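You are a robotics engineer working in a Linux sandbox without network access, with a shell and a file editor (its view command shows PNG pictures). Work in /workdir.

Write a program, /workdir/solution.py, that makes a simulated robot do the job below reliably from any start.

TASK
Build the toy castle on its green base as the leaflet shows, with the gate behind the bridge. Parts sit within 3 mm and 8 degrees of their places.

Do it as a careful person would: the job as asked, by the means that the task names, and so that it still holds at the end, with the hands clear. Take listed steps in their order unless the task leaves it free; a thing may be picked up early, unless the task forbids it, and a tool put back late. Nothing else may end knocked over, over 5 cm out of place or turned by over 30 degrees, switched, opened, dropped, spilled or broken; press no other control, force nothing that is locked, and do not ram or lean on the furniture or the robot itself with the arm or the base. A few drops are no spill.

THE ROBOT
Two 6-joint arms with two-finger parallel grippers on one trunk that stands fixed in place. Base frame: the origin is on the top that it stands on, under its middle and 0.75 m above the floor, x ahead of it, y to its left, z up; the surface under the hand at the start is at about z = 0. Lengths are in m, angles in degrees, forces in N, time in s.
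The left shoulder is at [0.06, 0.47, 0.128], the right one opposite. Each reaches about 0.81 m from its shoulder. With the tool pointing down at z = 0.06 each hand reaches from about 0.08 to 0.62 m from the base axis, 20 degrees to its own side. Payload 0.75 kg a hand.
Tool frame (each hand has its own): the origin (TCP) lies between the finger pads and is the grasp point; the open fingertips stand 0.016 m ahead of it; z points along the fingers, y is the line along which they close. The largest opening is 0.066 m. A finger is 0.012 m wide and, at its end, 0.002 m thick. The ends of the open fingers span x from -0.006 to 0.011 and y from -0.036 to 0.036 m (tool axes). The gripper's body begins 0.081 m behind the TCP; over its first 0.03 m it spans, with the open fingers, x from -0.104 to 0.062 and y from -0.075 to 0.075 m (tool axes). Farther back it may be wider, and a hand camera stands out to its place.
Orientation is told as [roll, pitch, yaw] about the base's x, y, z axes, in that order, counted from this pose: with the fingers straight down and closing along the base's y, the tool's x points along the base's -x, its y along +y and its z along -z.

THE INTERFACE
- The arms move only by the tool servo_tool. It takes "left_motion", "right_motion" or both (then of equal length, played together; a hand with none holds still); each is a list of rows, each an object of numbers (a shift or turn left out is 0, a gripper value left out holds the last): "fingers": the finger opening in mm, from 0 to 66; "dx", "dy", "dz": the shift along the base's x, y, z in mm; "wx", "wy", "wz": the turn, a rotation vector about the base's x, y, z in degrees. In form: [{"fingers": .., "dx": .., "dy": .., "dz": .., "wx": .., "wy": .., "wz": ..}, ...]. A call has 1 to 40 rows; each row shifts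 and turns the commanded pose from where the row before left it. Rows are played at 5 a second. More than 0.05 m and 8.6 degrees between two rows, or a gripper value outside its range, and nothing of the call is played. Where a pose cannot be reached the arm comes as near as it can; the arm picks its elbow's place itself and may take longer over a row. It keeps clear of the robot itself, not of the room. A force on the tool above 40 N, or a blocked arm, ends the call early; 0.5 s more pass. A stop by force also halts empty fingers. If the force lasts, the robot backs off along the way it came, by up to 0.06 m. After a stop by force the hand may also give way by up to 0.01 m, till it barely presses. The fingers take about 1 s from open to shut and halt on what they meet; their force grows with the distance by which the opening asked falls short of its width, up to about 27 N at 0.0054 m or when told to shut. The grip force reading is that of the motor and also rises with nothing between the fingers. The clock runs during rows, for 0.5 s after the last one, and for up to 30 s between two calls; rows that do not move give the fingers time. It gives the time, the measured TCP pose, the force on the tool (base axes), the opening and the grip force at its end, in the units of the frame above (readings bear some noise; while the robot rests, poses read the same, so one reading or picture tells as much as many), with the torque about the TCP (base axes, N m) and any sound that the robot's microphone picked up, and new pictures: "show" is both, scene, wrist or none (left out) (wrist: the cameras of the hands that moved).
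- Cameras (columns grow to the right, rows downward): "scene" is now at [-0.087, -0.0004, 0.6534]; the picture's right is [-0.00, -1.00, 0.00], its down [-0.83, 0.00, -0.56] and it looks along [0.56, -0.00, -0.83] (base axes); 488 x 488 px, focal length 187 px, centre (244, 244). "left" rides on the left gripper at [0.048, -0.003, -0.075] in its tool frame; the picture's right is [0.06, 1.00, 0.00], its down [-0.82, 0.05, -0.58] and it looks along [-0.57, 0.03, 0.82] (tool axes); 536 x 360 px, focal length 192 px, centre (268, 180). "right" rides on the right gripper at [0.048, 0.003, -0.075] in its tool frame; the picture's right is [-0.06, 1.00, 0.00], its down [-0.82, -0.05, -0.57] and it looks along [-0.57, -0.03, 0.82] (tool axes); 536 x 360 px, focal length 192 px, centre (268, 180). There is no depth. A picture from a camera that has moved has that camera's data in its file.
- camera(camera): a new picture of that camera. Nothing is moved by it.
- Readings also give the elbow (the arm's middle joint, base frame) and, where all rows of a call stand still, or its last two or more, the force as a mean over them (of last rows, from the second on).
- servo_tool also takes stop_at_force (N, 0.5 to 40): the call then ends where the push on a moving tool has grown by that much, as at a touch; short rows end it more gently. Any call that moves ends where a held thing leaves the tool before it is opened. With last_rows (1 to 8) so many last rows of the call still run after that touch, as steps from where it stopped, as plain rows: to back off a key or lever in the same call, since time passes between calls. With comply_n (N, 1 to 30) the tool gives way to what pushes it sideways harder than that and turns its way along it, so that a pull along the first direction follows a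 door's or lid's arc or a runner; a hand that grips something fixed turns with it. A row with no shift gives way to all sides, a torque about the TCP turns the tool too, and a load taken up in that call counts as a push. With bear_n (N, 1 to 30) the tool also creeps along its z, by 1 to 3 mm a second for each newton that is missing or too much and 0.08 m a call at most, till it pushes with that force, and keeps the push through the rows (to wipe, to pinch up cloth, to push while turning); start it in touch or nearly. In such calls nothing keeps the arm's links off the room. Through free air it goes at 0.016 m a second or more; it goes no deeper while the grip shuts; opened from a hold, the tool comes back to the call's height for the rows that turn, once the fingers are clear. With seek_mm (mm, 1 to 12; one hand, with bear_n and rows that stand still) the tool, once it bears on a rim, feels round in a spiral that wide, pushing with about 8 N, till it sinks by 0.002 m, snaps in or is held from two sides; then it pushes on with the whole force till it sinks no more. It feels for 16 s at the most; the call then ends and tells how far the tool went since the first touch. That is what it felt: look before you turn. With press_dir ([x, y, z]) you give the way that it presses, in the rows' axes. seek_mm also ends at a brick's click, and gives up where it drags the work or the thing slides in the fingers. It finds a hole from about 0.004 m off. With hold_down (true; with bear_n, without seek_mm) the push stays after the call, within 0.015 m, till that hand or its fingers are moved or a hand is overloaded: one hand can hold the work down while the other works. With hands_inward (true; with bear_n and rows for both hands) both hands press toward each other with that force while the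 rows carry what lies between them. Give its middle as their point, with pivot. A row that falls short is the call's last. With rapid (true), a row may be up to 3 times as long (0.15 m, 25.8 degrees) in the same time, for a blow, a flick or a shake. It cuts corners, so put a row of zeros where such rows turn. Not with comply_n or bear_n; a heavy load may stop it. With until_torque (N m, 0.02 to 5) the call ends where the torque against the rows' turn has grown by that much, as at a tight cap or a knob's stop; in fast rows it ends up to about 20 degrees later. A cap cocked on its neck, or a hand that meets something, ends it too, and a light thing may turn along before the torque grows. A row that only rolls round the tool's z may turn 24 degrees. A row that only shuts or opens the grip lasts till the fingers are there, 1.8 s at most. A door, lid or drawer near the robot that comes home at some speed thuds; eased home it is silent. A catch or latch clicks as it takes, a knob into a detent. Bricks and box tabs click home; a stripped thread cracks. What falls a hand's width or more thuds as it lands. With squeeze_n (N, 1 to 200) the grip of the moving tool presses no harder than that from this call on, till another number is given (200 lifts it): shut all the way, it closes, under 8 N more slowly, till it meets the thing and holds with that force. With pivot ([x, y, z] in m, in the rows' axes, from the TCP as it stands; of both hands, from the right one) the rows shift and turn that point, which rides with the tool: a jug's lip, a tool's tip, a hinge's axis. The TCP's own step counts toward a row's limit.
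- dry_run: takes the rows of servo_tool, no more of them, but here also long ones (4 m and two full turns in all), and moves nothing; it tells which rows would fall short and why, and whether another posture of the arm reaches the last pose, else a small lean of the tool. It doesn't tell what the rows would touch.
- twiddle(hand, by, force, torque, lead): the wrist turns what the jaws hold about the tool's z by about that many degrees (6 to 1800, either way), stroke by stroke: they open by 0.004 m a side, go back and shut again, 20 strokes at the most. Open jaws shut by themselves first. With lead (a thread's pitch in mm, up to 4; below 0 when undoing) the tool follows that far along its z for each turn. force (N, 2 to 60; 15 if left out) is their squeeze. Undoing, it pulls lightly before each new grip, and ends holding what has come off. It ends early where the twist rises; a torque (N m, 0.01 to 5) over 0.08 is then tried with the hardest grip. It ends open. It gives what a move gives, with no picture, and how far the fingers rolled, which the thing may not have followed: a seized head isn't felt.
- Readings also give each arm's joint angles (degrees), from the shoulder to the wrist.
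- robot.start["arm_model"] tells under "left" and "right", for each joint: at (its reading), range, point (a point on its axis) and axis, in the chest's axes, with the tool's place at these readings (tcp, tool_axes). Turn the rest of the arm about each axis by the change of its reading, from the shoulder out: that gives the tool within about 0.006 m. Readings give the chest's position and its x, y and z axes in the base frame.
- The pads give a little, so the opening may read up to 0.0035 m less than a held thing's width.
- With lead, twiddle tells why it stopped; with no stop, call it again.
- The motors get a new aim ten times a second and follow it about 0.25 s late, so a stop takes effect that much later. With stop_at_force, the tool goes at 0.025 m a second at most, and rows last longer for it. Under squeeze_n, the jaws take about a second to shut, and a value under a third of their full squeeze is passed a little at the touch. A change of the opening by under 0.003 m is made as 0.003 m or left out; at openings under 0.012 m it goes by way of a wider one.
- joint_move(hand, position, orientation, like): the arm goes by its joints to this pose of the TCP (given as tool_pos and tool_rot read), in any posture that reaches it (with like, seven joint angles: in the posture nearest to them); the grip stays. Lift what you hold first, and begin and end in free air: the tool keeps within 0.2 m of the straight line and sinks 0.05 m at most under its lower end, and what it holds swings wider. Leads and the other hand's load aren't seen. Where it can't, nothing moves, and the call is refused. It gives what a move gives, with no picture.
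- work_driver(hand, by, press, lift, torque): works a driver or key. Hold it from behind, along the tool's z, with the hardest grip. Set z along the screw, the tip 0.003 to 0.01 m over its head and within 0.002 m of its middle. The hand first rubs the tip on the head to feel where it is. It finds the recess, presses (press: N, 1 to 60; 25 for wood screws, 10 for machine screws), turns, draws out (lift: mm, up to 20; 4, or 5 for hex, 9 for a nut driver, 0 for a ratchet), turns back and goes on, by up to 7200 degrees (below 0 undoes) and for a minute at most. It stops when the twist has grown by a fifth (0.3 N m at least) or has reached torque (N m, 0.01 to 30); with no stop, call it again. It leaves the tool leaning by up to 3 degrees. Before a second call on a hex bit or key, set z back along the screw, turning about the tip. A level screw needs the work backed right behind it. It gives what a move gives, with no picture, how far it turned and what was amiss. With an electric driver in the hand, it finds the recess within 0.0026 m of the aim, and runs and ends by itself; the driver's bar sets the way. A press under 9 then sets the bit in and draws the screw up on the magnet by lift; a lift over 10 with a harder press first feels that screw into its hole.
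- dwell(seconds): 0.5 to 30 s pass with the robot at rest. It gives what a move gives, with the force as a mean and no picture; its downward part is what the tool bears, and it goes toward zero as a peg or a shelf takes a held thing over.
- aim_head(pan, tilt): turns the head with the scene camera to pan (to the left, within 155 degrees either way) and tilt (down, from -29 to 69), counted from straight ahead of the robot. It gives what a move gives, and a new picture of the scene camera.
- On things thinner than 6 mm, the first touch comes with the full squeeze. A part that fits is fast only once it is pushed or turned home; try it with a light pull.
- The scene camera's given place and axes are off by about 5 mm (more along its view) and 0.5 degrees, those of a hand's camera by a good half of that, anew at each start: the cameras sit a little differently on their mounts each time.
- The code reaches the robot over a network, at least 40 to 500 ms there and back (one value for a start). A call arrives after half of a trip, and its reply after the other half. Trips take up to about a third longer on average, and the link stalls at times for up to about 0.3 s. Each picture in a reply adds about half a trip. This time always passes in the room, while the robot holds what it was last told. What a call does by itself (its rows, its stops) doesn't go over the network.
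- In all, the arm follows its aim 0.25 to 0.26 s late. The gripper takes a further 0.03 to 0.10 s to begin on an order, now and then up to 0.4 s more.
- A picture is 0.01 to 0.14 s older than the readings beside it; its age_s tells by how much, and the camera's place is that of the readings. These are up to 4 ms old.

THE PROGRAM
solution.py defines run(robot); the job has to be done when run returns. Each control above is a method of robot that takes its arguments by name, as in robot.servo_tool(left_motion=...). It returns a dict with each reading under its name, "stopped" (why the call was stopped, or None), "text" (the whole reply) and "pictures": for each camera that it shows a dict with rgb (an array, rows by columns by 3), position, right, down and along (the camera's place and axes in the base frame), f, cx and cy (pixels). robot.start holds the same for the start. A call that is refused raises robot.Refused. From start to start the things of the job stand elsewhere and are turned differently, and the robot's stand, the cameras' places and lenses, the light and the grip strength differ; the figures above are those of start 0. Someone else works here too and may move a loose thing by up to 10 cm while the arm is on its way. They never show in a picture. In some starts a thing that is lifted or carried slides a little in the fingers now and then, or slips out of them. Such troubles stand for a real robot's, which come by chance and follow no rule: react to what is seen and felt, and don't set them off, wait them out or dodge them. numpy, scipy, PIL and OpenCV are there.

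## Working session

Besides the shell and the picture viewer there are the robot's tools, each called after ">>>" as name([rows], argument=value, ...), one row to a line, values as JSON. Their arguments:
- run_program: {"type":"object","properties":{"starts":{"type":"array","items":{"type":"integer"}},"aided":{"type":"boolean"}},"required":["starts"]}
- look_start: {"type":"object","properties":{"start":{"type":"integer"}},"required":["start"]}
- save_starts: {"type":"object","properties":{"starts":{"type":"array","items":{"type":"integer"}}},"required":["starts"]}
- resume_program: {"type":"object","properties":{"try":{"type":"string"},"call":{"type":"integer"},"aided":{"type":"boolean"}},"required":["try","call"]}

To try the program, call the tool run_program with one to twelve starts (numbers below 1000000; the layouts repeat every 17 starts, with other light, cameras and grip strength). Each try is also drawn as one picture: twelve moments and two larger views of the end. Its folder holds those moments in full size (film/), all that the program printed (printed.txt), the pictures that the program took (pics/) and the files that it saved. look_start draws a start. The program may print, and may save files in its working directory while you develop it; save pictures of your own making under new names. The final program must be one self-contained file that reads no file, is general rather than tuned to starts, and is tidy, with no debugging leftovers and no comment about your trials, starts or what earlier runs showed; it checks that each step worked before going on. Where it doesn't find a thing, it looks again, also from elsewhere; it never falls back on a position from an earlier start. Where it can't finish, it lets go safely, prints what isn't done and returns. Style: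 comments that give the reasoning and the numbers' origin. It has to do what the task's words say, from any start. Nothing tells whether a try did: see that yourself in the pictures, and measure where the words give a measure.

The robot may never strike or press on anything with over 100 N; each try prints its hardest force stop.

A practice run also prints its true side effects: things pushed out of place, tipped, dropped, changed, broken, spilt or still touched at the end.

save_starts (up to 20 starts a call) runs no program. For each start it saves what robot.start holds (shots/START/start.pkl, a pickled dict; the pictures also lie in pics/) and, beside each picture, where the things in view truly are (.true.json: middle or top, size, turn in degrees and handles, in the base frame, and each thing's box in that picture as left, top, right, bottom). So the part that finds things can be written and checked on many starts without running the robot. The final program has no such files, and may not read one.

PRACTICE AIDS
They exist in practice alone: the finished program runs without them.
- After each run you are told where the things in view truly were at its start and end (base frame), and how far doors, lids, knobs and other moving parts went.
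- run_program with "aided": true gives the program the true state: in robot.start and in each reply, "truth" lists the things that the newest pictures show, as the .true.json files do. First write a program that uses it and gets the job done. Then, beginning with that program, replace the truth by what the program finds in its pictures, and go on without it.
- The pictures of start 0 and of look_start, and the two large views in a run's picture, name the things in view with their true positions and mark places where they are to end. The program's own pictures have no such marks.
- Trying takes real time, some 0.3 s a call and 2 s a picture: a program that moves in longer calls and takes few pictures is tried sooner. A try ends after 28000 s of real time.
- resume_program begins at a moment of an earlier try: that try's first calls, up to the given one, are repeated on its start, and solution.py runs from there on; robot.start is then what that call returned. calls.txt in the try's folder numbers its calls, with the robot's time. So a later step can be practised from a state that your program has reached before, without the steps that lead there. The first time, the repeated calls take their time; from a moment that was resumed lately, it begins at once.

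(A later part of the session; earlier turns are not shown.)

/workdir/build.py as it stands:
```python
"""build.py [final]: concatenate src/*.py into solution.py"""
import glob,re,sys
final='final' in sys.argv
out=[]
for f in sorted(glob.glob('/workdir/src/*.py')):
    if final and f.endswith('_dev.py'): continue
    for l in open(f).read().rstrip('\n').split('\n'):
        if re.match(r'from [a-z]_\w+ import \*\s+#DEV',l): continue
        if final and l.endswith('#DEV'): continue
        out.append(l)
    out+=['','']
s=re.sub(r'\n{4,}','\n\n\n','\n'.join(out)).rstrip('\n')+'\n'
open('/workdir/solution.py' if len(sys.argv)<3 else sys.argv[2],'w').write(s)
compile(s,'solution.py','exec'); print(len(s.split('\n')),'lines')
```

```bash
cd /workdir && cat drop.off; echo; echo "dict(places=[13], r=(60,150), z=40, p=0.6, patience=10)" > drop.txt && python build.py
```

```text
dict(places=[11], r=(0,200), z=90, p=0.3, patience=10)

2463 lines
```

>>> run_program(starts=[156,140,115,157,154,150], aided=true)

```text
start 156: the program ran to its end; ended at 1192 s after 798 calls; force stops 0; side effects: none; picture: runs/046_start156/film.png
truly, at the start (base frame, m): castle base middle [0.321, 0.009, 0.013], turned -93.0 degrees; grey tower middle [0.12, 0.095, 0.035], turned -56.0 degrees; cream turret middle [0.244, 0.23, 0.035], turned -64.0 degrees; brown roof middle [0.315, -0.212, 0.05], turned -60.0 degrees; grey tower middle [0.138, 0.308, 0.035], turned 34.0 degrees; cream turret middle [0.337, 0.263, 0.035], turned -89.0 degrees; brown roof middle [0.307, -0.332, 0.05], turned -64.0 degrees; grey tower middle [0.25, 0.373, 0.035], turned 127.0 degrees; cream turret middle [0.378, 0.391, 0.035], turned -103.0 degrees; brown roof middle [0.427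, -0.467, 0.05], turned -76.0 degrees; beige gate middle [0.144, -0.104, 0.029], turned -66.0 degrees; grey battlement middle [0.146, -0.233, 0.029], turned -96.0 degrees; grey battlement middle [0.2, -0.432, 0.029], turned -67.0 degrees; white keep middle [0.427, 0.209, 0.07], turned -85.0 degrees; red flag middle [0.496, 0.203, 0.035], turned -77.0 degrees; brown bridge middle [0.429, -0.197, 0.009], turned -92.0 degrees
truly, at the end (base frame, m): castle base middle [0.321, 0.008, 0.013], turned -94.0 degrees; grey tower middle [0.402, 0.004, 0.047], turned 147.0 degrees; cream turret middle [0.405, 0.004, 0.109], turned 147.0 degrees; brown roof middle [0.283, 0.084, 0.169], turned -123.0 degrees; grey tower middle [0.285, 0.081, 0.047], turned -94.0 degrees; cream turret middle [0.275, -0.062, 0.109], turned -154.0 degrees; brown roof middle [0.405, 0.004, 0.169], turned -124.0 degrees; grey tower middle [0.277, -0.059, 0.047], turned 26.0 degrees; cream turret middle [0.283, 0.084, 0.109], turned 146.0 degrees; brown roof middle [0.275, -0.061, 0.169], turned 116.0 degrees; beige gate middle [0.279, 0.011, 0.041], turned -94.0 degrees; grey battlement middle [0.34, -0.03, 0.041], turned -153.0 degrees; grey battlement middle [0.344, 0.043, 0.041], turned -34.0 degrees; white keep middle [0.321, 0.008, 0.082], turned -154.0 degrees; red flag middle [0.321, -0.001, 0.175], turned -92.0 degrees; brown bridge middle [0.241, 0.014, 0.021], turned -94.0 degrees
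Trouble: the roof is not where the fingers are to shut.
Trouble: test drop.
Trouble: stopped in row 17 (right hand): the held thing left the tool; the commanded pose is now the measured one.
Trouble: stopped in row 7 (right hand): the held thing left the tool; the commanded pose is now the measured one.
The castle is built.

start 140: the program ran to its end; ended at 1215 s after 818 calls; force stops 0; side effects: none; picture: runs/046_start140/film.png
truly, at the start (base frame, m): castle base middle [0.31, 0.01, 0.013], turned -92.0 degrees; grey tower middle [0.23, 0.221, 0.035], turned -73.0 degrees; cream turret middle [0.354, 0.227, 0.035], turned -88.0 degrees; brown roof middle [0.343, -0.21, 0.05], turned -58.0 degrees; grey tower middle [0.144, 0.295, 0.035], turned 0.0 degrees; cream turret middle [0.36, 0.328, 0.035], turned -97.0 degrees; brown roof middle [0.317, -0.33, 0.05], turned -69.0 degrees; grey tower middle [0.231, 0.386, 0.035], turned 117.0 degrees; cream turret middle [0.327, 0.427, 0.035], turned -109.0 degrees; brown roof middle [0.459, -0.423, 0.05], turned -89.0 degrees; beige gate middle [0.152, -0.104, 0.029], turned -93.0 degrees; grey battlement middle [0.21, -0.244, 0.029], turned -84.0 degrees; grey battlement middle [0.114, -0.302, 0.029], turned -70.0 degrees; white keep middle [0.479, 0.21, 0.07], turned -102.0 degrees; red flag middle [0.433, 0.316, 0.035], turned -98.0 degrees; brown bridge middle [0.475, -0.191, 0.009], turned -91.0 degrees
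truly, at the end (base frame, m): castle base middle [0.31, 0.011, 0.013], turned -92.0 degrees; grey tower middle [0.272, 0.083, 0.047], turned -92.0 degrees; cream turret middle [0.395, 0.009, 0.109], turned 88.0 degrees; brown roof middle [0.394, 0.009, 0.169], turned 118.0 degrees; grey tower middle [0.391, 0.008, 0.047], turned 148.0 degrees; cream turret middle [0.265, -0.06, 0.109], turned -153.0 degrees; brown roof middle [0.265, -0.06, 0.169], turned 118.0 degrees; grey tower middle [0.268, -0.058, 0.047], turned 28.0 degrees; cream turret middle [0.271, 0.086, 0.109], turned 88.0 degrees; brown roof middle [0.27, 0.086, 0.169], turned -122.0 degrees; beige gate middle [0.268, 0.013, 0.041], turned -92.0 degrees; grey battlement middle [0.33, -0.027, 0.041], turned -152.0 degrees; grey battlement middle [0.332, 0.048, 0.041], turned -32.0 degrees; white keep middle [0.31, 0.011, 0.082], turned -152.0 degrees; red flag middle [0.31, 0.001, 0.175], turned -92.0 degrees; brown bridge middle [0.23, 0.015, 0.021], turned -92.0 degrees
Trouble: stopped in row 25 (right hand): the held thing left the tool; the commanded pose is now the measured one.
A viewpoint is left out: the right arm finds no clear way.
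Trouble: test drop.
The castle is built.

start 115: the program ran to its end; ended at 1278 s after 659 calls; force stops 0; side effects: none; picture: runs/046_start115/film.png
truly, at the start (base frame, m): castle base middle [0.363, 0.015, 0.013], turned -89.0 degrees; grey tower middle [0.177, 0.192, 0.035], turned -85.0 degrees; cream turret middle [0.283, 0.212, 0.035], turned -95.0 degrees; brown roof middle [0.35, -0.204, 0.05], turned -77.0 degrees; grey tower middle [0.144, 0.306, 0.035], turned -5.0 degrees; cream turret middle [0.301, 0.334, 0.035], turned -92.0 degrees; brown roof middle [0.333, -0.328, 0.05], turned -74.0 degrees; grey tower middle [0.207, 0.436, 0.035], turned 143.0 degrees; cream turret middle [0.432, 0.444, 0.035], turned -100.0 degrees; brown roof middle [0.305, -0.458, 0.05], turned -64.0 degrees; beige gate middle [0.169, -0.144, 0.029], turned -117.0 degrees; grey battlement middle [0.119, -0.296, 0.029], turned -73.0 degrees; grey battlement middle [0.176, -0.345, 0.029], turned -89.0 degrees; white keep middle [0.479, 0.222, 0.07], turned -117.0 degrees; red flag middle [0.375, 0.274, 0.035], turned -98.0 degrees; brown bridge middle [0.472, -0.208, 0.009], turned -101.0 degrees
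truly, at the end (base frame, m): castle base middle [0.363, 0.015, 0.013], turned -89.0 degrees; grey tower middle [0.321, 0.083, 0.047], turned -89.0 degrees; cream turret middle [0.319, 0.086, 0.109], turned -29.0 degrees; brown roof middle [0.319, 0.086, 0.169], turned -179.0 degrees; grey tower middle [0.444, 0.016, 0.047], turned 152.0 degrees; cream turret middle [0.322, -0.059, 0.109], turned 31.0 degrees; brown roof middle [0.448, 0.017, 0.169], turned 121.0 degrees; grey tower middle [0.324, -0.056, 0.047], turned 32.0 degrees; cream turret middle [0.448, 0.016, 0.109], turned -148.0 degrees; brown roof middle [0.322, -0.059, 0.169], turned -119.0 degrees; beige gate middle [0.32, 0.014, 0.041], turned -89.0 degrees; grey battlement middle [0.385, -0.022, 0.041], turned -149.0 degrees; grey battlement middle [0.384, 0.052, 0.041], turned -29.0 degrees; white keep middle [0.363, 0.015, 0.082], turned -149.0 degrees; red flag middle [0.363, 0.006, 0.175], turned -88.0 degrees; brown bridge middle [0.283, 0.014, 0.021], turned -89.0 degrees
Trouble: test drop.
The castle is built.

start 157: the program ran to its end; ended at 1205 s after 742 calls; force stops 0; side effects: none; picture: runs/046_start157/film.png
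truly, at the start (base frame, m): castle base middle [0.31, 0.01, 0.013], turned -92.0 degrees; grey tower middle [0.23, 0.221, 0.035], turned -73.0 degrees; cream turret middle [0.354, 0.227, 0.035], turned -88.0 degrees; brown roof middle [0.343, -0.21, 0.05], turned -58.0 degrees; grey tower middle [0.144, 0.295, 0.035], turned 0.0 degrees; cream turret middle [0.36, 0.328, 0.035], turned -97.0 degrees; brown roof middle [0.317, -0.33, 0.05], turned -69.0 degrees; grey tower middle [0.231, 0.386, 0.035], turned 117.0 degrees; cream turret middle [0.327, 0.427, 0.035], turned -109.0 degrees; brown roof middle [0.459, -0.423, 0.05], turned -89.0 degrees; beige gate middle [0.152, -0.104, 0.029], turned -93.0 degrees; grey battlement middle [0.21, -0.243, 0.029], turned -84.0 degrees; grey battlement middle [0.114, -0.302, 0.029], turned -70.0 degrees; white keep middle [0.479, 0.21, 0.07], turned -102.0 degrees; red flag middle [0.433, 0.316, 0.035], turned -98.0 degrees; brown bridge middle [0.476, -0.191, 0.009], turned -91.0 degrees
truly, at the end (base frame, m): castle base middle [0.31, 0.01, 0.013], turned -92.0 degrees; grey tower middle [0.272, 0.082, 0.047], turned -92.0 degrees; cream turret middle [0.395, 0.007, 0.109], turned 88.0 degrees; brown roof middle [0.271, 0.087, 0.169], turned -121.0 degrees; grey tower middle [0.391, 0.008, 0.047], turned 148.0 degrees; cream turret middle [0.266, -0.061, 0.109], turned -153.0 degrees; brown roof middle [0.395, 0.007, 0.169], turned 178.0 degrees; grey tower middle [0.268, -0.058, 0.047], turned 27.0 degrees; cream turret middle [0.271, 0.086, 0.109], turned 87.0 degrees; brown roof middle [0.266, -0.06, 0.169], turned -122.0 degrees; beige gate middle [0.269, 0.013, 0.041], turned -91.0 degrees; grey battlement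 middle [0.331, -0.028, 0.041], turned -152.0 degrees; grey battlement middle [0.332, 0.046, 0.041], turned -32.0 degrees; white keep middle [0.311, 0.01, 0.082], turned -152.0 degrees; red flag middle [0.311, 0.0, 0.175], turned -91.0 degrees; brown bridge middle [0.231, 0.014, 0.021], turned -92.0 degrees
Trouble: the tower is not where the fingers are to shut.
Trouble: test drop.
Trouble: things are not where they were, near the roof.
The castle is built.

start 154: the program ran to its end; ended at 1756 s after 1103 calls; force stops 0; side effects: none; picture: runs/046_start154/film.png
truly, at the start (base frame, m): castle base middle [0.333, 0.0, 0.013], turned -90.0 degrees; grey tower middle [0.194, 0.204, 0.035], turned -106.0 degrees; cream turret middle [0.348, 0.205, 0.035], turned -110.0 degrees; brown roof middle [0.31, -0.217, 0.05], turned -66.0 degrees; grey tower middle [0.215, 0.3, 0.035], turned 36.0 degrees; cream turret middle [0.346, 0.325, 0.035], turned -92.0 degrees; brown roof middle [0.323, -0.332, 0.05], turned -60.0 degrees; grey tower middle [0.26, 0.408, 0.035], turned 176.0 degrees; cream turret middle [0.467, 0.43, 0.035], turned -111.0 degrees; brown roof middle [0.448, -0.309, 0.05], turned -72.0 degrees; beige gate middle [0.218, -0.185, 0.029], turned -76.0 degrees; grey battlement middle [0.157, -0.271, 0.029], turned -72.0 degrees; grey battlement middle [0.205, -0.428, 0.029], turned -74.0 degrees; white keep middle [0.433, 0.207, 0.07], turned -87.0 degrees; red flag middle [0.45, 0.271, 0.035], turned -70.0 degrees; brown bridge middle [0.409, -0.213, 0.009], turned -110.0 degrees
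truly, at the end (base frame, m): castle base middle [0.333, 0.0, 0.013], turned -90.0 degrees; grey tower middle [0.293, 0.07, 0.047], turned -89.0 degrees; cream turret middle [0.418, 0.0, 0.109], turned 90.0 degrees; brown roof middle [0.29, -0.071, 0.169], turned 60.0 degrees; grey tower middle [0.293, -0.069, 0.047], turned 30.0 degrees; cream turret middle [0.29, -0.072, 0.109], turned -90.0 degrees; brown roof middle [0.29, 0.074, 0.169], turned 60.0 degrees; grey tower middle [0.414, 0.001, 0.047], turned 150.0 degrees; cream turret middle [0.291, 0.074, 0.109], turned 151.0 degrees; brown roof middle [0.418, 0.0, 0.169], turned -120.0 degrees; beige gate middle [0.291, 0.001, 0.041], turned -90.0 degrees; grey battlement middle [0.354, -0.037, 0.041], turned -150.0 degrees; grey battlement middle [0.355, 0.038, 0.041], turned -30.0 degrees; white keep middle [0.333, 0.0, 0.082], turned -90.0 degrees; red flag middle [0.332, -0.009, 0.175], turned -89.0 degrees; brown bridge middle [0.253, 0.001, 0.021], turned 90.0 degrees
Trouble: the battlement has slid too far in the fingers.
Trouble: test drop.
The castle is built.

start 150: the program ran to its end; ended at 1001 s after 668 calls; force stops 0; side effects: none; picture: runs/046_start150/film.png
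truly, at the start (base frame, m): castle base middle [0.352, 0.008, 0.013], turned -91.0 degrees; grey tower middle [0.144, 0.133, 0.035], turned -65.0 degrees; cream turret middle [0.273, 0.213, 0.035], turned -109.0 degrees; brown roof middle [0.323, -0.22, 0.05], turned -60.0 degrees; grey tower middle [0.14, 0.247, 0.035], turned 49.0 degrees; cream turret middle [0.332, 0.313, 0.035], turned -64.0 degrees; brown roof middle [0.323, -0.332, 0.05], turned -60.0 degrees; grey tower middle [0.139, 0.34, 0.035], turned 147.0 degrees; cream turret middle [0.247, 0.45, 0.035], turned -86.0 degrees; brown roof middle [0.314, -0.453, 0.05], turned -40.0 degrees; beige gate middle [0.161, -0.155, 0.029], turned -93.0 degrees; grey battlement middle [0.097, -0.224, 0.029], turned -111.0 degrees; grey battlement middle [0.205, -0.458, 0.029], turned -56.0 degrees; white keep middle [0.465, 0.217, 0.07], turned -106.0 degrees; red flag middle [0.474, 0.305, 0.035], turned -70.0 degrees; brown bridge middle [0.459, -0.195, 0.009], turned -90.0 degrees
truly, at the end (base frame, m): castle base middle [0.352, 0.008, 0.013], turned -91.0 degrees; grey tower middle [0.31, -0.061, 0.047], turned 29.0 degrees; cream turret middle [0.437, 0.004, 0.109], turned 89.0 degrees; brown roof middle [0.311, 0.081, 0.169], turned -121.0 degrees; grey tower middle [0.434, 0.005, 0.047], turned 149.0 degrees; cream turret middle [0.308, -0.065, 0.109], turned -151.0 degrees; brown roof middle [0.437, 0.004, 0.169], turned -121.0 degrees; grey tower middle [0.313, 0.078, 0.047], turned -92.0 degrees; cream turret middle [0.311, 0.081, 0.109], turned -32.0 degrees; brown roof middle [0.308, -0.065, 0.169], turned -2.0 degrees; beige gate middle [0.31, 0.009, 0.041], turned -91.0 degrees; grey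 battlement middle [0.373, -0.03, 0.041], turned -152.0 degrees; grey battlement middle [0.374, 0.044, 0.041], turned -32.0 degrees; white keep middle [0.353, 0.007, 0.082], turned -151.0 degrees; red flag middle [0.353, -0.001, 0.175], turned -90.0 degrees; brown bridge middle [0.273, 0.009, 0.021], turned -91.0 degrees
Trouble: test drop.
The castle is built.
```

```bash
cd /workdir && rm drop.txt && for d in runs/046*; do echo == $d; grep "leaflet\| head \|TROUBLE\|TEST\|MOVE roof" $d/trace.txt | cut -c1-170; done; grep -n "MOVE\|TROUBLE" runs/046_start154/trace.txt | cut -c1-150
```

```text
== runs/046_start115
   9   11.1 leaflet [520.59 -11.92  14.59] 0.7264063557497645 0.7620667904139218
  60  119.7 head [-1.83  2.98 11.94] [0.35 0.13 0.06]
  61  119.7 leaflet [528.1  -12.21   6.55] 0.6517829028937382 0.4137506131454219
 473  905.4 MOVE roof lean 0>0 start pitch [29.97  0.01] w 45 right direct cost 2.0 from [ 357.73 -207.8     0.01] to [321.13  83.92 118.67] pitch [29.99  0.09] grip cost
 503  962.8 MOVE roof lean 0>0 start pitch [30.01  0.  ] w 45 right direct cost 2.0 from [ 342.62 -332.61   -0.  ] to [450.4  14.8 118.9] pitch [29.99  0.09] grip cost 0
 515  991.3 TEST DROP roof [423.47 -71.48 177.4 ] r 137
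 516  994.1 TROUBLE test drop 
 526 1009.6 leaflet [528.99 -12.     6.04] 0.41527661519933073 0.3432600581899323
 561 1096.8 MOVE roof lean 11>0 start pitch [21.84 11.42] w 45 right detour cost 1.2 from [ 347.93 -150.01    6.18] to [ 310. -180.    0.] pitch [22.5 -0. ] grip cost 0
 589 1145.9 MOVE roof lean 0>0 start pitch [30. -0.] w 45 right direct cost 1.9 from [ 310.53 -180.65   -0.  ] to [454.56  14.37 118.9 ] pitch [29.99  0.09] grip cost 0
 620 1200.0 MOVE roof lean 0>0 start pitch [30. -0.] w 45 right direct cost 0.6 from [ 317.39 -464.48   -0.  ] to [328.98 -63.99 118.8 ] pitch [29.99  0.09] grip cost 0
== runs/046_start140
   9   11.8 leaflet [523.8  -25.28  19.08] -0.71982683774317 0.8081320638328136
  60   93.6 head [ 1.41 -4.75 12.24] [-0.25 -0.18 -0.14]
  61   93.6 leaflet [530.91 -23.69   7.44] -0.2906895565737394 0.9259931400979038
 482  679.6 MOVE roof lean 0>0 start pitch [30.   -0.01] w 45 right direct cost 1.7 from [ 357.4  -208.46   -0.  ] to [286.22  90.3  118.77] pitch [29.9   0.05] grip cost
 497  705.7 TROUBLE stopped in row 25 (right hand): the held thing left the tool; the commanded pose is now the measured one 
 507  716.6 leaflet [530.94 -23.2    7.49] -0.7196043714493268 1.014725666684544
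 538  790.0 MOVE roof lean 115>109 start pitch [ 25.3  -27.34] w 53 right detour cost 10.3 from [188.36  -6.52  43.93] to [150.01 -95.68  33.37] pitch [ 18.54 -28.3 ] gri
 568  831.5 MOVE roof lean 109>17 start pitch [-31.31 -28.29] w 53 right detour cost 20.1 from [148.23 -95.15  33.35] to [ 248.31 -179.38   11.97] pitch [57.87  0.  ] gri
 600  881.0 MOVE roof lean 0>0 start pitch [29.99  0.  ] w 45 right direct cost 1.7 from [ 472.64 -422.85   -0.01] to [282.6   84.58 118.76] pitch [29.87  0.05] grip cost
 630  924.4 MOVE roof lean 0>0 start pitch [22.5  0. ] w 45 right direct cost 1.6 from [ 328.52 -331.16   -0.  ] to [406.72   6.26 118.9 ] pitch [22.37  0.06] grip cost 0
 644  948.5 TEST DROP roof [ 392.01 -103.52  163.41] r 150
 645  952.3 TROUBLE test drop 
 653  960.6 leaflet [530.94 -22.83   7.48] -0.9706931582398025 1.0262394478648922
 680 1022.1 MOVE roof lean 97>109 start pitch [ 0.23 21.41] w 53 right detour cost 12.6 from [ 375.22 -145.7    37.39] to [ 349.47 -215.58   33.37] pitch [ 12.01 -28.3 ] 
 713 1065.4 MOVE roof lean 109>17 start pitch [-31.31  28.3 ] w 53 right detour cost 20.2 from [ 350.73 -215.14   33.36] to [ 431.8  -260.     11.97] pitch [57.87 -0.  ] 
 744 1106.5 MOVE roof lean 0>0 start pitch [22.51 -0.01] w 45 right direct cost 1.7 from [ 244.29 -177.6    -0.04] to [408.84   8.12 118.91] pitch [22.36  0.07] grip cost
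 780 1159.0 MOVE roof lean 0>0 start pitch [29.97 -0.02] w 45 right direct cost 0.4 from [ 429.8  -260.61   -0.01] to [278.52 -62.78 119.14] pitch [29.86  0.08] grip cost
== runs/046_start150
  10    9.5 leaflet [534.19  25.48   9.92] 3.357111961900434 1.1278453011734348
  61   92.2 head [-5.57  0.51  3.28] [ 0.04  0.42 -0.18]
  62   92.2 leaflet [546.53  25.15   0.51] 2.6401702527953277 0.0037302195258827795
 472  702.9 MOVE roof lean 0>0 start pitch [29.99 -0.  ] w 45 right direct cost 1.7 from [ 340.21 -219.12   -0.01] to [326.21  84.18 118.74] pitch [29.98  0.06] grip cost
 505  749.4 MOVE roof lean 0>0 start pitch [30.   -0.01] w 45 right direct cost 1.9 from [ 330.34 -453.8     0.  ] to [452.52   6.85 118.89] pitch [29.97  0.05] grip cost
 518  775.4 TEST DROP roof [446.2    7.11 161.47] r 133
 519  778.6 TROUBLE test drop 
 529  790.6 leaflet [546.64  26.82   0.51] 2.8063356484950517 0.006632875423797021
 562  855.8 MOVE roof lean 11>0 start pitch [ 19.58 -10.52] w 45 right detour cost 1.2 from [481.76 -97.18   7.03] to [ 470. -160.    0.] pitch [22.5 -0. ] grip cost 0
 595  899.5 MOVE roof lean 0>0 start pitch [29.99 -0.  ] w 45 right direct cost 1.8 from [ 338.84 -330.34   -0.  ] to [453.58   8.   118.89] pitch [29.96  0.06] grip cost
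 630  946.0 MOVE roof lean 0>0 start pitch [30.01 -0.  ] w 45 right direct cost 0.5 from [ 470.91 -160.57   -0.02] to [322.97 -61.4  118.91] pitch [29.95  0.06] grip cost
== runs/046_start154
  10    9.9 leaflet [504.44  88.07   7.85] 1.339340851194231 1.6911687555240664
  61   98.9 head [-1.22 -2.08  2.67] [-0.15  0.12 -0.04]
  62   98.9 leaflet [514.44  85.39   0.51] 4.245385496782252 0.0067544777063883185
 294  464.1 TROUBLE the battlement has slid too far in the fingers 
 318  501.7 leaflet [514.67  84.91   0.5 ] 4.439619025443092 0.011705194675581737
 555  874.7 MOVE roof lean 0>0 start pitch [30.  0.] w 45 right direct cost 1.7 from [ 330.44 -332.86   -0.  ] to [296.83  76.95 118.71] pitch [29.96  0.08] grip cost 0
 588  926.1 MOVE roof lean 0>0 start pitch [30.   -0.01] w 45 right direct cost 1.7 from [ 316.88 -215.67   -0.01] to [425.27   1.58 118.91] pitch [29.95  0.08] grip cost
 601  949.7 TEST DROP roof [ 399.5  -106.77  164.49] r 147
 602  952.9 TROUBLE test drop 
 612  964.7 leaflet [514.34  85.23   0.51] 4.355147774690724 0.011725606149019104
 644 1032.8 MOVE roof lean 0>0 start pitch [30.    0.02] w 45 left detour cost 0.5 from [296.55  77.55 118.74] to [250. 180.   0.] pitch [30. -0.] grip cost 0
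 804 1287.7 MOVE roof lean 109>109 start pitch [ 25.   -28.31] w 53 right detour cost 14.5 from [ 462.89 -164.51   33.38] to [ 494.14 -223.71   33.37] pitch [24.99 28.3 ]
 830 1327.4 MOVE roof lean 109>15 start pitch [43.3  28.31] w 53 right detour cost 20.4 from [ 494.94 -223.9    33.35] to [ 389.76 -398.64   10.52] pitch [-45.   0.] grip
 996 1587.7 MOVE roof lean 0>0 start pitch [30.01  0.02] w 45 left direct cost 0.5 from [250.55 183.03  -0.02] to [297.38  78.18 118.67] pitch [30.12 -0.02] grip cost 0
1029 1641.8 MOVE roof lean 0>0 start pitch [30.01  0.  ] w 45 right direct cost 1.7 from [ 458.59 -308.01    0.  ] to [424.15   3.95 118.98] pitch [29.97  0.11] grip cost
1062 1690.8 MOVE roof lean 0>0 start pitch [30.01  0.01] w 45 right direct cost 0.4 from [ 385.89 -387.66    0.01] to [295.38 -69.2  118.9 ] pitch [29.97  0.12] grip cost
== runs/046_start156
  10    8.8 leaflet [505.98 -70.54  20.22] -1.5577108871149425 1.4041846241997753
  61   88.6 head [ 1.39 -8.04 16.12] [-0.56 -0.37 -0.55]
  62   88.6 leaflet [522.39 -63.06   0.51] -3.268848281313977 0.006910852997897653
 464  664.5 MOVE roof lean 0>0 start pitch [29.99 -0.  ] w 45 right direct cost 1.8 from [ 337.84 -207.24   -0.01] to [296.98  89.6  118.72] pitch [29.96  0.07] grip cost
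 493  705.1 MOVE roof lean 0>0 start pitch [22.5  0. ] w 45 right direct cost 1.6 from [ 455.38 -459.92   -0.  ] to [421.69  11.23 118.88] pitch [22.46  0.06] grip cost 0
 498  716.1 TROUBLE the roof is not where the fingers are to shut 
 506  725.2 leaflet [515.91 -66.05   4.15] -0.47263489643529927 1.4261069617454196
 533  776.6 MOVE roof lean 0>0 start pitch [22.5  -0.01] w 45 right direct cost 1.6 from [ 412.12 -517.33   -0.02] to [422.41  12.17 118.88] pitch [22.46  0.07] grip cost
 547  801.4 TEST DROP roof [419.56  12.6  164.12] r 121
 548  804.4 TROUBLE test drop 
 557  816.4 leaflet [515.3  -65.72   4.45] -0.6389090659301628 1.3285490301107221
 597  893.8 MOVE roof lean 109>17 start pitch [-37.44 -28.3 ] w 53 right detour cost 23.6 from [493.84 -49.53  33.34] to [ 251.8  -160.     11.97] pitch [50.37 -0.  ] gri
 612  914.7 TROUBLE stopped in row 17 (right hand): the held thing left the tool; the commanded pose is now the measured one 
 621  923.8 leaflet [522.5  -63.9    0.51] -3.3670263722950398 0.00429141762673623
 648  972.8 MOVE roof lean 109>17 start pitch [-31.3  28.3] w 53 right detour cost 19.3 from [ 294.   -220.19   33.35] to [ 430.31 -301.78   11.97] pitch [57.87 -0.  ] gr
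 674 1005.3 MOVE roof lean 0>0 start pitch [22.47  0.02] w 45 right direct cost 1.6 from [ 422.43 -300.87    0.04] to [423.01  12.49 118.89] pitch [22.45  0.08] grip cost
 691 1033.3 TROUBLE stopped in row 7 (right hand): the held thing left the tool; the commanded pose is now the measured one 
 699 1040.8 leaflet [522.61 -63.61   0.51] -3.1684881926488235 0.006369872664873414
 726 1090.3 MOVE roof lean 0>0 start pitch [22.5  -0.01] w 45 right direct cost 1.7 from [ 330.6  -327.05    0.  ] to [422.65  13.44 118.91] pitch [22.44  0.09] grip cost
 759 1135.0 MOVE roof lean 0>0 start pitch [30.  0.] w 45 right direct cost 0.4 from [ 422.16 -363.75   -0.02] to [291.9  -55.87 118.91] pitch [29.95  0.09] grip cost 0
== runs/046_start157
  10    9.8 leaflet [510.37 -13.02  17.04] 0.5070162869856137 1.2582134600626884
  61   99.7 head [-2.52  2.23 13.82] [-0.01 -0.05 -0.66]
  62   99.7 leaflet [523.75  -8.34   0.51] 0.1269725090461061 0.0029311118652654007
  93  157.3 TROUBLE the tower is not where the fingers are to shut 
 100  165.1 leaflet [523.82  -8.38   0.51] 0.13132139194937753 0.003541366842323895
 526  839.2 MOVE roof lean 0>0 start pitch [30. -0.] w 45 right direct cost 1.6 from [ 345.57 -200.77   -0.01] to [267.36  95.77 118.74] pitch [29.98  0.06] grip cost 0
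 558  889.1 MOVE roof lean 0>0 start pitch [22.5  0. ] w 45 right direct cost 1.5 from [ 321.03 -322.14   -0.  ] to [394.38  18.75 118.91] pitch [22.48  0.07] grip cost 0
 574  919.2 TEST DROP roof [383.42 -82.55 163.41] r 150
 575  921.8 TROUBLE test drop 
 583  931.1 leaflet [523.67  -8.44   0.51] 0.1343031151852436 0.001190445224199524
 612  990.1 MOVE roof lean 109>17 start pitch [-37.44 -28.3 ] w 53 right detour cost 20.2 from [ 327.99 -164.83   33.31] to [ 290.31 -281.78   11.97] pitch [50.37  0.  ] 
 639 1038.8 MOVE roof lean 0>0 start pitch [22.5 -0. ] w 45 right direct cost 1.6 from [ 291.18 -282.79   -0.01] to [393.9   19.71 118.92] pitch [22.47  0.08] grip cost 0
 646 1055.5 TROUBLE things are not where they were, near the roof 
 654 1064.5 leaflet [523.64  -8.21   0.51] 0.0849658927878147 0.0012309909053444623
 669 1090.1 MOVE roof lean 0>0 start pitch [22.5  -0.04] w 45 right direct cost 1.7 from [ 293.22 -297.79   -0.03] to [393.78  19.78 118.92] pitch [22.46  0.08] grip cost
 701 1138.5 MOVE roof lean 0>0 start pitch [29.99 -0.  ] w 45 right direct cost 0.4 from [ 464.24 -412.24   -0.01] to [263.33 -50.62 118.89] pitch [29.97  0.09] grip cost
42:  65  107.0 MOVE tower lean 0>0 start pitch [22.51 -0.  ] w 52.1 left direct cost 1.4 from [270.67 411.71  -0.01] to [424.99   2.62  12.08] pitch [
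68:  96  153.1 MOVE tower lean 0>0 start pitch [22.5  0. ] w 52.1 left direct cost 1.0 from [220.66 298.67   0.  ] to [297.58 -70.49  11.99] pitch [22
93: 124  197.2 MOVE tower lean 0>0 start pitch [14.99 -0.02] w 52.1 left direct cost 0.6 from [200.1  210.    -0.01] to [298.09  76.18  11.95] pitch [
114: 153  241.0 MOVE gate lean 0>0 start pitch [ 7.5 -0. ] w 11.8 right direct cost 0.3 from [ 224.75 -183.77   -0.  ] to [297.79   2.76  11.98] pitch
172: 205  315.5 MOVE battlement lean 0>0 start pitch [ 7.5 -0. ] w 11.8 right direct cost 0.5 from [ 162.23 -271.21   -0.01] to [361.72 -34.16  12.05]
200: 236  376.3 MOVE battlement lean 0>0 start pitch [  7.21 -16.  ] w 11.8 right detour cost 10.5 from [ 209.92 -430.17   -0.  ] to [ 210. -180.    0
222: 268  422.2 MOVE battlement lean 0>0 start pitch [30.  0.] w 11.8 left direct cost 4.1 from [ 210.71 -179.76   -0.01] to [362.21  39.98  11.99] pi
251: 294  464.1 TROUBLE the battlement has slid too far in the fingers 
275: 332  525.3 MOVE battlement lean 0>0 start pitch [7.51 0.  ] w 11.8 left direct cost 0.2 from [251.72 181.76  -0.02] to [361.28  39.92  11.99] pit
304: 364  575.1 MOVE keep lean 0>0 start pitch [15.05 -0.02] w 34.2 left direct cost 0.3 from [440.12 210.49  -0.01] to [339.1    3.54  12.03] pitch [
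330: 401  627.8 MOVE bridge lean 0>0 start pitch [22.51 -0.  ] w 43.6 right direct cost 3.0 from [ 415.48 -212.25   -0.01] to [258.69   2.68  11.97] p
357: 435  684.8 MOVE turret lean 0>0 start pitch [30.01 -0.  ] w 52.2 left direct cost 2.1 from [354.66 205.75   0.  ] to [425.29   0.63  73.89] pitch
386: 469  735.1 MOVE turret lean 0>0 start pitch [30.  0.] w 52.2 left direct cost 2.5 from [353.25 325.67  -0.  ] to [297.16 -71.67  73.88] pitch [30
409: 496  778.1 MOVE turret lean 0>0 start pitch [15.  0.] w 52.2 left direct cost 0.6 from [474.56 432.83  -0.  ] to [296.7   75.58  73.71] pitch [15
432: 525  829.0 MOVE flag lean 0>0 start pitch [15.01  0.  ] w 14.5 left direct cost 2.1 from [453.96 281.56   0.  ] to [339.07   2.   139.94] pitch [
454: 555  874.7 MOVE roof lean 0>0 start pitch [30.  0.] w 45 right direct cost 1.7 from [ 330.44 -332.86   -0.  ] to [296.83  76.95 118.71] pitch [29
481: 588  926.1 MOVE roof lean 0>0 start pitch [30.   -0.01] w 45 right direct cost 1.7 from [ 316.88 -215.67   -0.01] to [425.27   1.58 118.91] pitch
490: 602  952.9 TROUBLE test drop 
521: 644 1032.8 MOVE roof lean 0>0 start pitch [30.    0.02] w 45 left detour cost 0.5 from [296.55  77.55 118.74] to [250. 180.   0.] pitch [30. -0.]
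542: 677 1084.8 MOVE flag lean 0>0 start pitch [14.98 -0.02] w 14.5 right detour cost 2.0 from [339.71   3.33 139.97] to [ 230. -160.    0.] pitch [15
564: 709 1134.1 MOVE turret lean 0>0 start pitch [14.98  0.06] w 52.2 left detour cost 0.6 from [297.57  78.98  73.83] to [150. 100.   0.] pitch [15. 
586: 742 1188.5 MOVE turret lean 0>0 start pitch [14.99 -0.01] w 52.2 right detour cost 0.6 from [298.26 -69.35  74.09] to [ 310. -200.    0.] pitch [
608: 774 1238.2 MOVE turret lean 0>0 start pitch [22.55 -0.07] w 52.2 left detour cost 2.8 from [425.31   4.43  74.01] to [430. 180.   0.] pitch [22.5
628: 804 1287.7 MOVE roof lean 109>109 start pitch [ 25.   -28.31] w 53 right detour cost 14.5 from [ 462.89 -164.51   33.38] to [ 494.14 -223.71   33
649: 830 1327.4 MOVE roof lean 109>15 start pitch [43.3  28.31] w 53 right detour cost 20.4 from [ 494.94 -223.9    33.35] to [ 389.76 -398.64   10.52
676: 869 1386.2 MOVE turret lean 0>0 start pitch [29.98  0.01] w 52.2 left direct cost 2.1 from [430.42 180.72  -0.01] to [425.92   5.66  73.95] pitch
701: 902 1439.5 MOVE turret lean 0>0 start pitch [22.49  0.  ] w 52.2 right direct cost 0.7 from [ 310.55 -199.21    0.01] to [297.42 -69.15  73.91] p
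723: 931 1483.9 MOVE turret lean 0>0 start pitch [14.99  0.01] w 52.2 left direct cost 0.7 from [150.68 103.15   0.01] to [296.79  78.42  73.69] pitch
745: 961 1528.5 MOVE flag lean 0>0 start pitch [22.5  -0.01] w 14.5 right direct cost 2.3 from [ 228.86 -159.91   -0.  ] to [339.1    5.05 139.95] pit
772: 996 1587.7 MOVE roof lean 0>0 start pitch [30.01  0.02] w 45 left direct cost 0.5 from [250.55 183.03  -0.02] to [297.38  78.18 118.67] pitch [30
796:1029 1641.8 MOVE roof lean 0>0 start pitch [30.01  0.  ] w 45 right direct cost 1.7 from [ 458.59 -308.01    0.  ] to [424.15   3.95 118.98] pitch
825:1062 1690.8 MOVE roof lean 0>0 start pitch [30.01  0.01] w 45 right direct cost 0.4 from [ 385.89 -387.66    0.01] to [295.38 -69.2  118.9 ] pitch
```

```bash
cd /workdir && ls && python build.py final && wc -l solution.py && awk 'length>120' solution.py | head && python -m pyflakes solution.py; grep -n "DEV\|start 0\|trial\|run 0" solution.py | head
```

```text
build.py
cases
dev
drop.off
ld.py
mont.py
old
pics
runs
shots
show.py
solution.py
src
start0
tab.py
tmp
2291 lines
2290 solution.py
python3.13: No module named pyflakes
```

```bash
cd /workdir && grep -n "def find_head" -A110 solution.py
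```

```text
1435:    def find_head(self):
1436-        """The head's camera is up to 2 cm from its told place, most of that along its view. What the
1437-        hands have found tells where it is."""
1438-        view = next(self.head_views())
1439-        told = view.T
1440-        pin_down(view, view, [self.base, *self.parts], (), spread((6, 6, 14, 0.6, 0.6, 0.6), told))
1441-        self.head_flaw = self.head_flaw @ inverse(told) @ view.T
1442-
1443-    def find_leaflet(self):
1444-        """The arms must keep clear of the leaflet. For the head's errors, it need not seem to stand level."""
1445-        where, known = cells((415, 640), (-220, 220)), [self.base, *self.parts]
1446-        for view in self.head_views():
1447-            if found := search("leaflet", 1, view, where, upright("leaflet"), known, (10, 10, 10, 0.7, 0.7, 4)):
1448-                self.leaflet = found[0]
1449-                return
1450-
1451-    def find_base(self):
1452-        for view in self.head_views():
1453-            if found := search("base", 1, view, cells((140, 530), (-192.5, 193)), upright("base"), ()):
1454-                self.base = found[0]
1455-                return
1456-        raise Trouble("the base is not to be seen")
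1457-
1458-    def follow_base(self):
1459-        """Find the base again with all that is built on it, which someone may have moved."""
1460-        castle = [thing for thing in [self.base, *self.parts] if self.base in thing.line()]
1461-        for view, reach in zip(self.head_views(), (40, 60, 60, 80)):
1462-            if pin_down(view, self.base, castle, (), spread((reach, reach, 0.02, 0.02, 0.02, 8))):
1463-                return
1464-        raise Trouble("the base is not to be seen")
1465-
1466-
1467-# ---------------------------------------------------------------------------------------------
1468-# Planning: which hand takes which part how, and by which way it goes.
1469-# ---------------------------------------------------------------------------------------------
1470-
1471-Move = collections.namedtuple("Move", "cost arm part grip goal")
1472-
1473-X, Y, _ = np.eye(3)
1474-FLATS = [polar(1, angle) for angle in (30, 90, 150)]
1475-ASKEW = [turn(angle, 0, 0) @ Y for angle in (-16, 16)]
1476-ROUGH = 5  # the cost of a hold that is not exact enough to build with
1477-
1478-# Where the fingertips bear, the directions in which they may close, the width there and a cost.
1479-# They bear near the middle of the weight and low enough for a cap to fit between the fingers.
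1480-# Rough holds only serve to set a part down elsewhere, when it is hemmed in or has fallen over.
1481-# The flag is taken 20 degrees askew, so that the camera sees its pennant beside the pole. A roof is
1482-# as wide as its slope makes it at that height, and its narrow upper faces give the worst hold.
1483-WALL_HOLDS = [((0, 0, 43), ASKEW, 11.8, ROUGH), *(((x, 0, 30), [Y], 11.8, ROUGH) for x in (-30, 30)),
1484-              *(((x, 0, 29), [UP], 58, ROUGH) for x in (-30.4, 30.4))]
1485-HOLDS = {
1486-    "tower": [((0, 0, 40), [Y], 52.1, 0), ((0, 0, 64.5), FLATS, 44.75, ROUGH),
1487-              *((turn(0, 0, a) @ [3.4, rib, 36], [polar(1, a)], 58.85, ROUGH) for a in (-30, 30) for rib in (-8, 8))],
1488-    "gate": [((0, 0, 41), [Y], 11.8, 0), *WALL_HOLDS],
1489-    "battlement": [((0, 0, 36), [Y], 11.8, 0), *WALL_HOLDS, *(((x, 0, 29), [UP], 58, ROUGH) for x in (-10.15, 10.15))],
1490-    "keep": [((0, 0, 84), FLATS, 34.2, 0)],
1491-    "bridge": [((0, 0, 9.5), [Y], 43.6, 0), *(((0, y, 10), [X], 56, ROUGH) for y in (-19, 19))],
1492-    "turret": [((0, 0, 16), FLATS, 52.2, 0)],
1493-    "flag": [((0, 0, 11), [polar(1, a) for a in (70, 110)], 14.5, 0),
1494-             ((0, 0, 11), [polar(1, a) for a in (-50, -30, -10, 10, 30, 50, 90)], 14.5, ROUGH)],
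1495-    "roof": [((0, 0, 30), FLATS, 53, 0), ((0, 0, 42), FLATS, 45, 0), ((0, 0, 54), FLATS, 37, 3)],
1496-}
1497-# Leaning away from its camera, by 20 degrees as a rule, the hand sees the part's side and what is
1498-# under it. It comes more steeply between the towers, and has its best hold on a roof well aslant.
1499-PITCHES = {"gate": 8, "battlement": 8, "roof": 32}
1500-WIDER = 16.0                 # the fingers open by this much more than the part is wide
1501-STEEPEST = 0.45              # the fingers point down at least so much: they lean by 63 degrees at most
1502-MARGIN = 16.0                # clearance on the way, where the arm trails its command by some mm
1503-NEIGHBOURHOOD = 180.0        # a part this near to another may be in the way of the hand that takes that
1504-JOINT_STEPS = np.array([3.5, 3.0, 4.0, 7.0, 6.0, 7.5])  # degrees a row: about 0.17 m/s at full stretch
1505-
1506-
1507-class Grip:
1508-    """T is the tool's pose in the part's frame; `back` takes the fingertips well clear of the part."""
1509-
1510-    def __init__(self, shape, T, width, cost=0):
1511-        self.T, self.width, self.cost = T, width, cost
1512-        self.opening = min(width + WIDER, WIDEST)
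1513-        self.back = max(55, TIP[2] + 20 - carry(inverse(T), shape.corners)[:, 2].min())
1514-
1515-
1516-def grip_of(arm):
1517-    """The grip in which this hand has its part by now."""
1518-    return Grip(arm.held.shape, inverse(arm.held.T) @ arm.T, arm.opening)
1519-
1520-
1521-@functools.cache
1522-def grips(kind):
1523-    """Each hold, with the hand turned about the closing direction and either way round. With the
1524-    fingers 4 mm less deep, it also serves for a part that lies low on the table, unless that is round."""
1525-    part, shorts, found = Body(np.eye(4), SHAPES[kind]), [0] if kind == "flag" else [0, 4], []
1526-    for point, directions, width, cost in HOLDS[kind]:
1527-        for closing, flip, pitch, short in itertools.product(directions, (1, -1), np.arange(-180, 180, 7.5), shorts):
1528-            across = unit(np.cross(flip * closing, -UP if abs(closing[2]) < 0.5 else Y))
1529-            R = np.c_[across, flip * closing, np.cross(across, flip * closing)] @ turn(0, pitch, 0)
1530-            T = pose(point - R @ (TIP + short * UP), R)
1531-            squash = 4 if directions is ASKEW else 1  # a wall that is taken askew gives way
1532-            if part.gap(Body(T, GRIPPER)) > 6 and min(map(part.gap, fingers_at(T, width))) > -squash:
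1533-                found.append(Grip(part.shape, T, width, max(cost, ROUGH) + 1 if short else cost))
1534-    return found
1535-
1536-
1537-def backed(T, distance):
1538-    return T @ pose((0, 0, -distance))
1539-
1540-
1541-def clearance(bodies, obstacles):
1542-    return min(min([body.lowest(), *map(body.gap, obstacles)]) for body in bodies)
1543-
1544-
1545-@functools.cache
```

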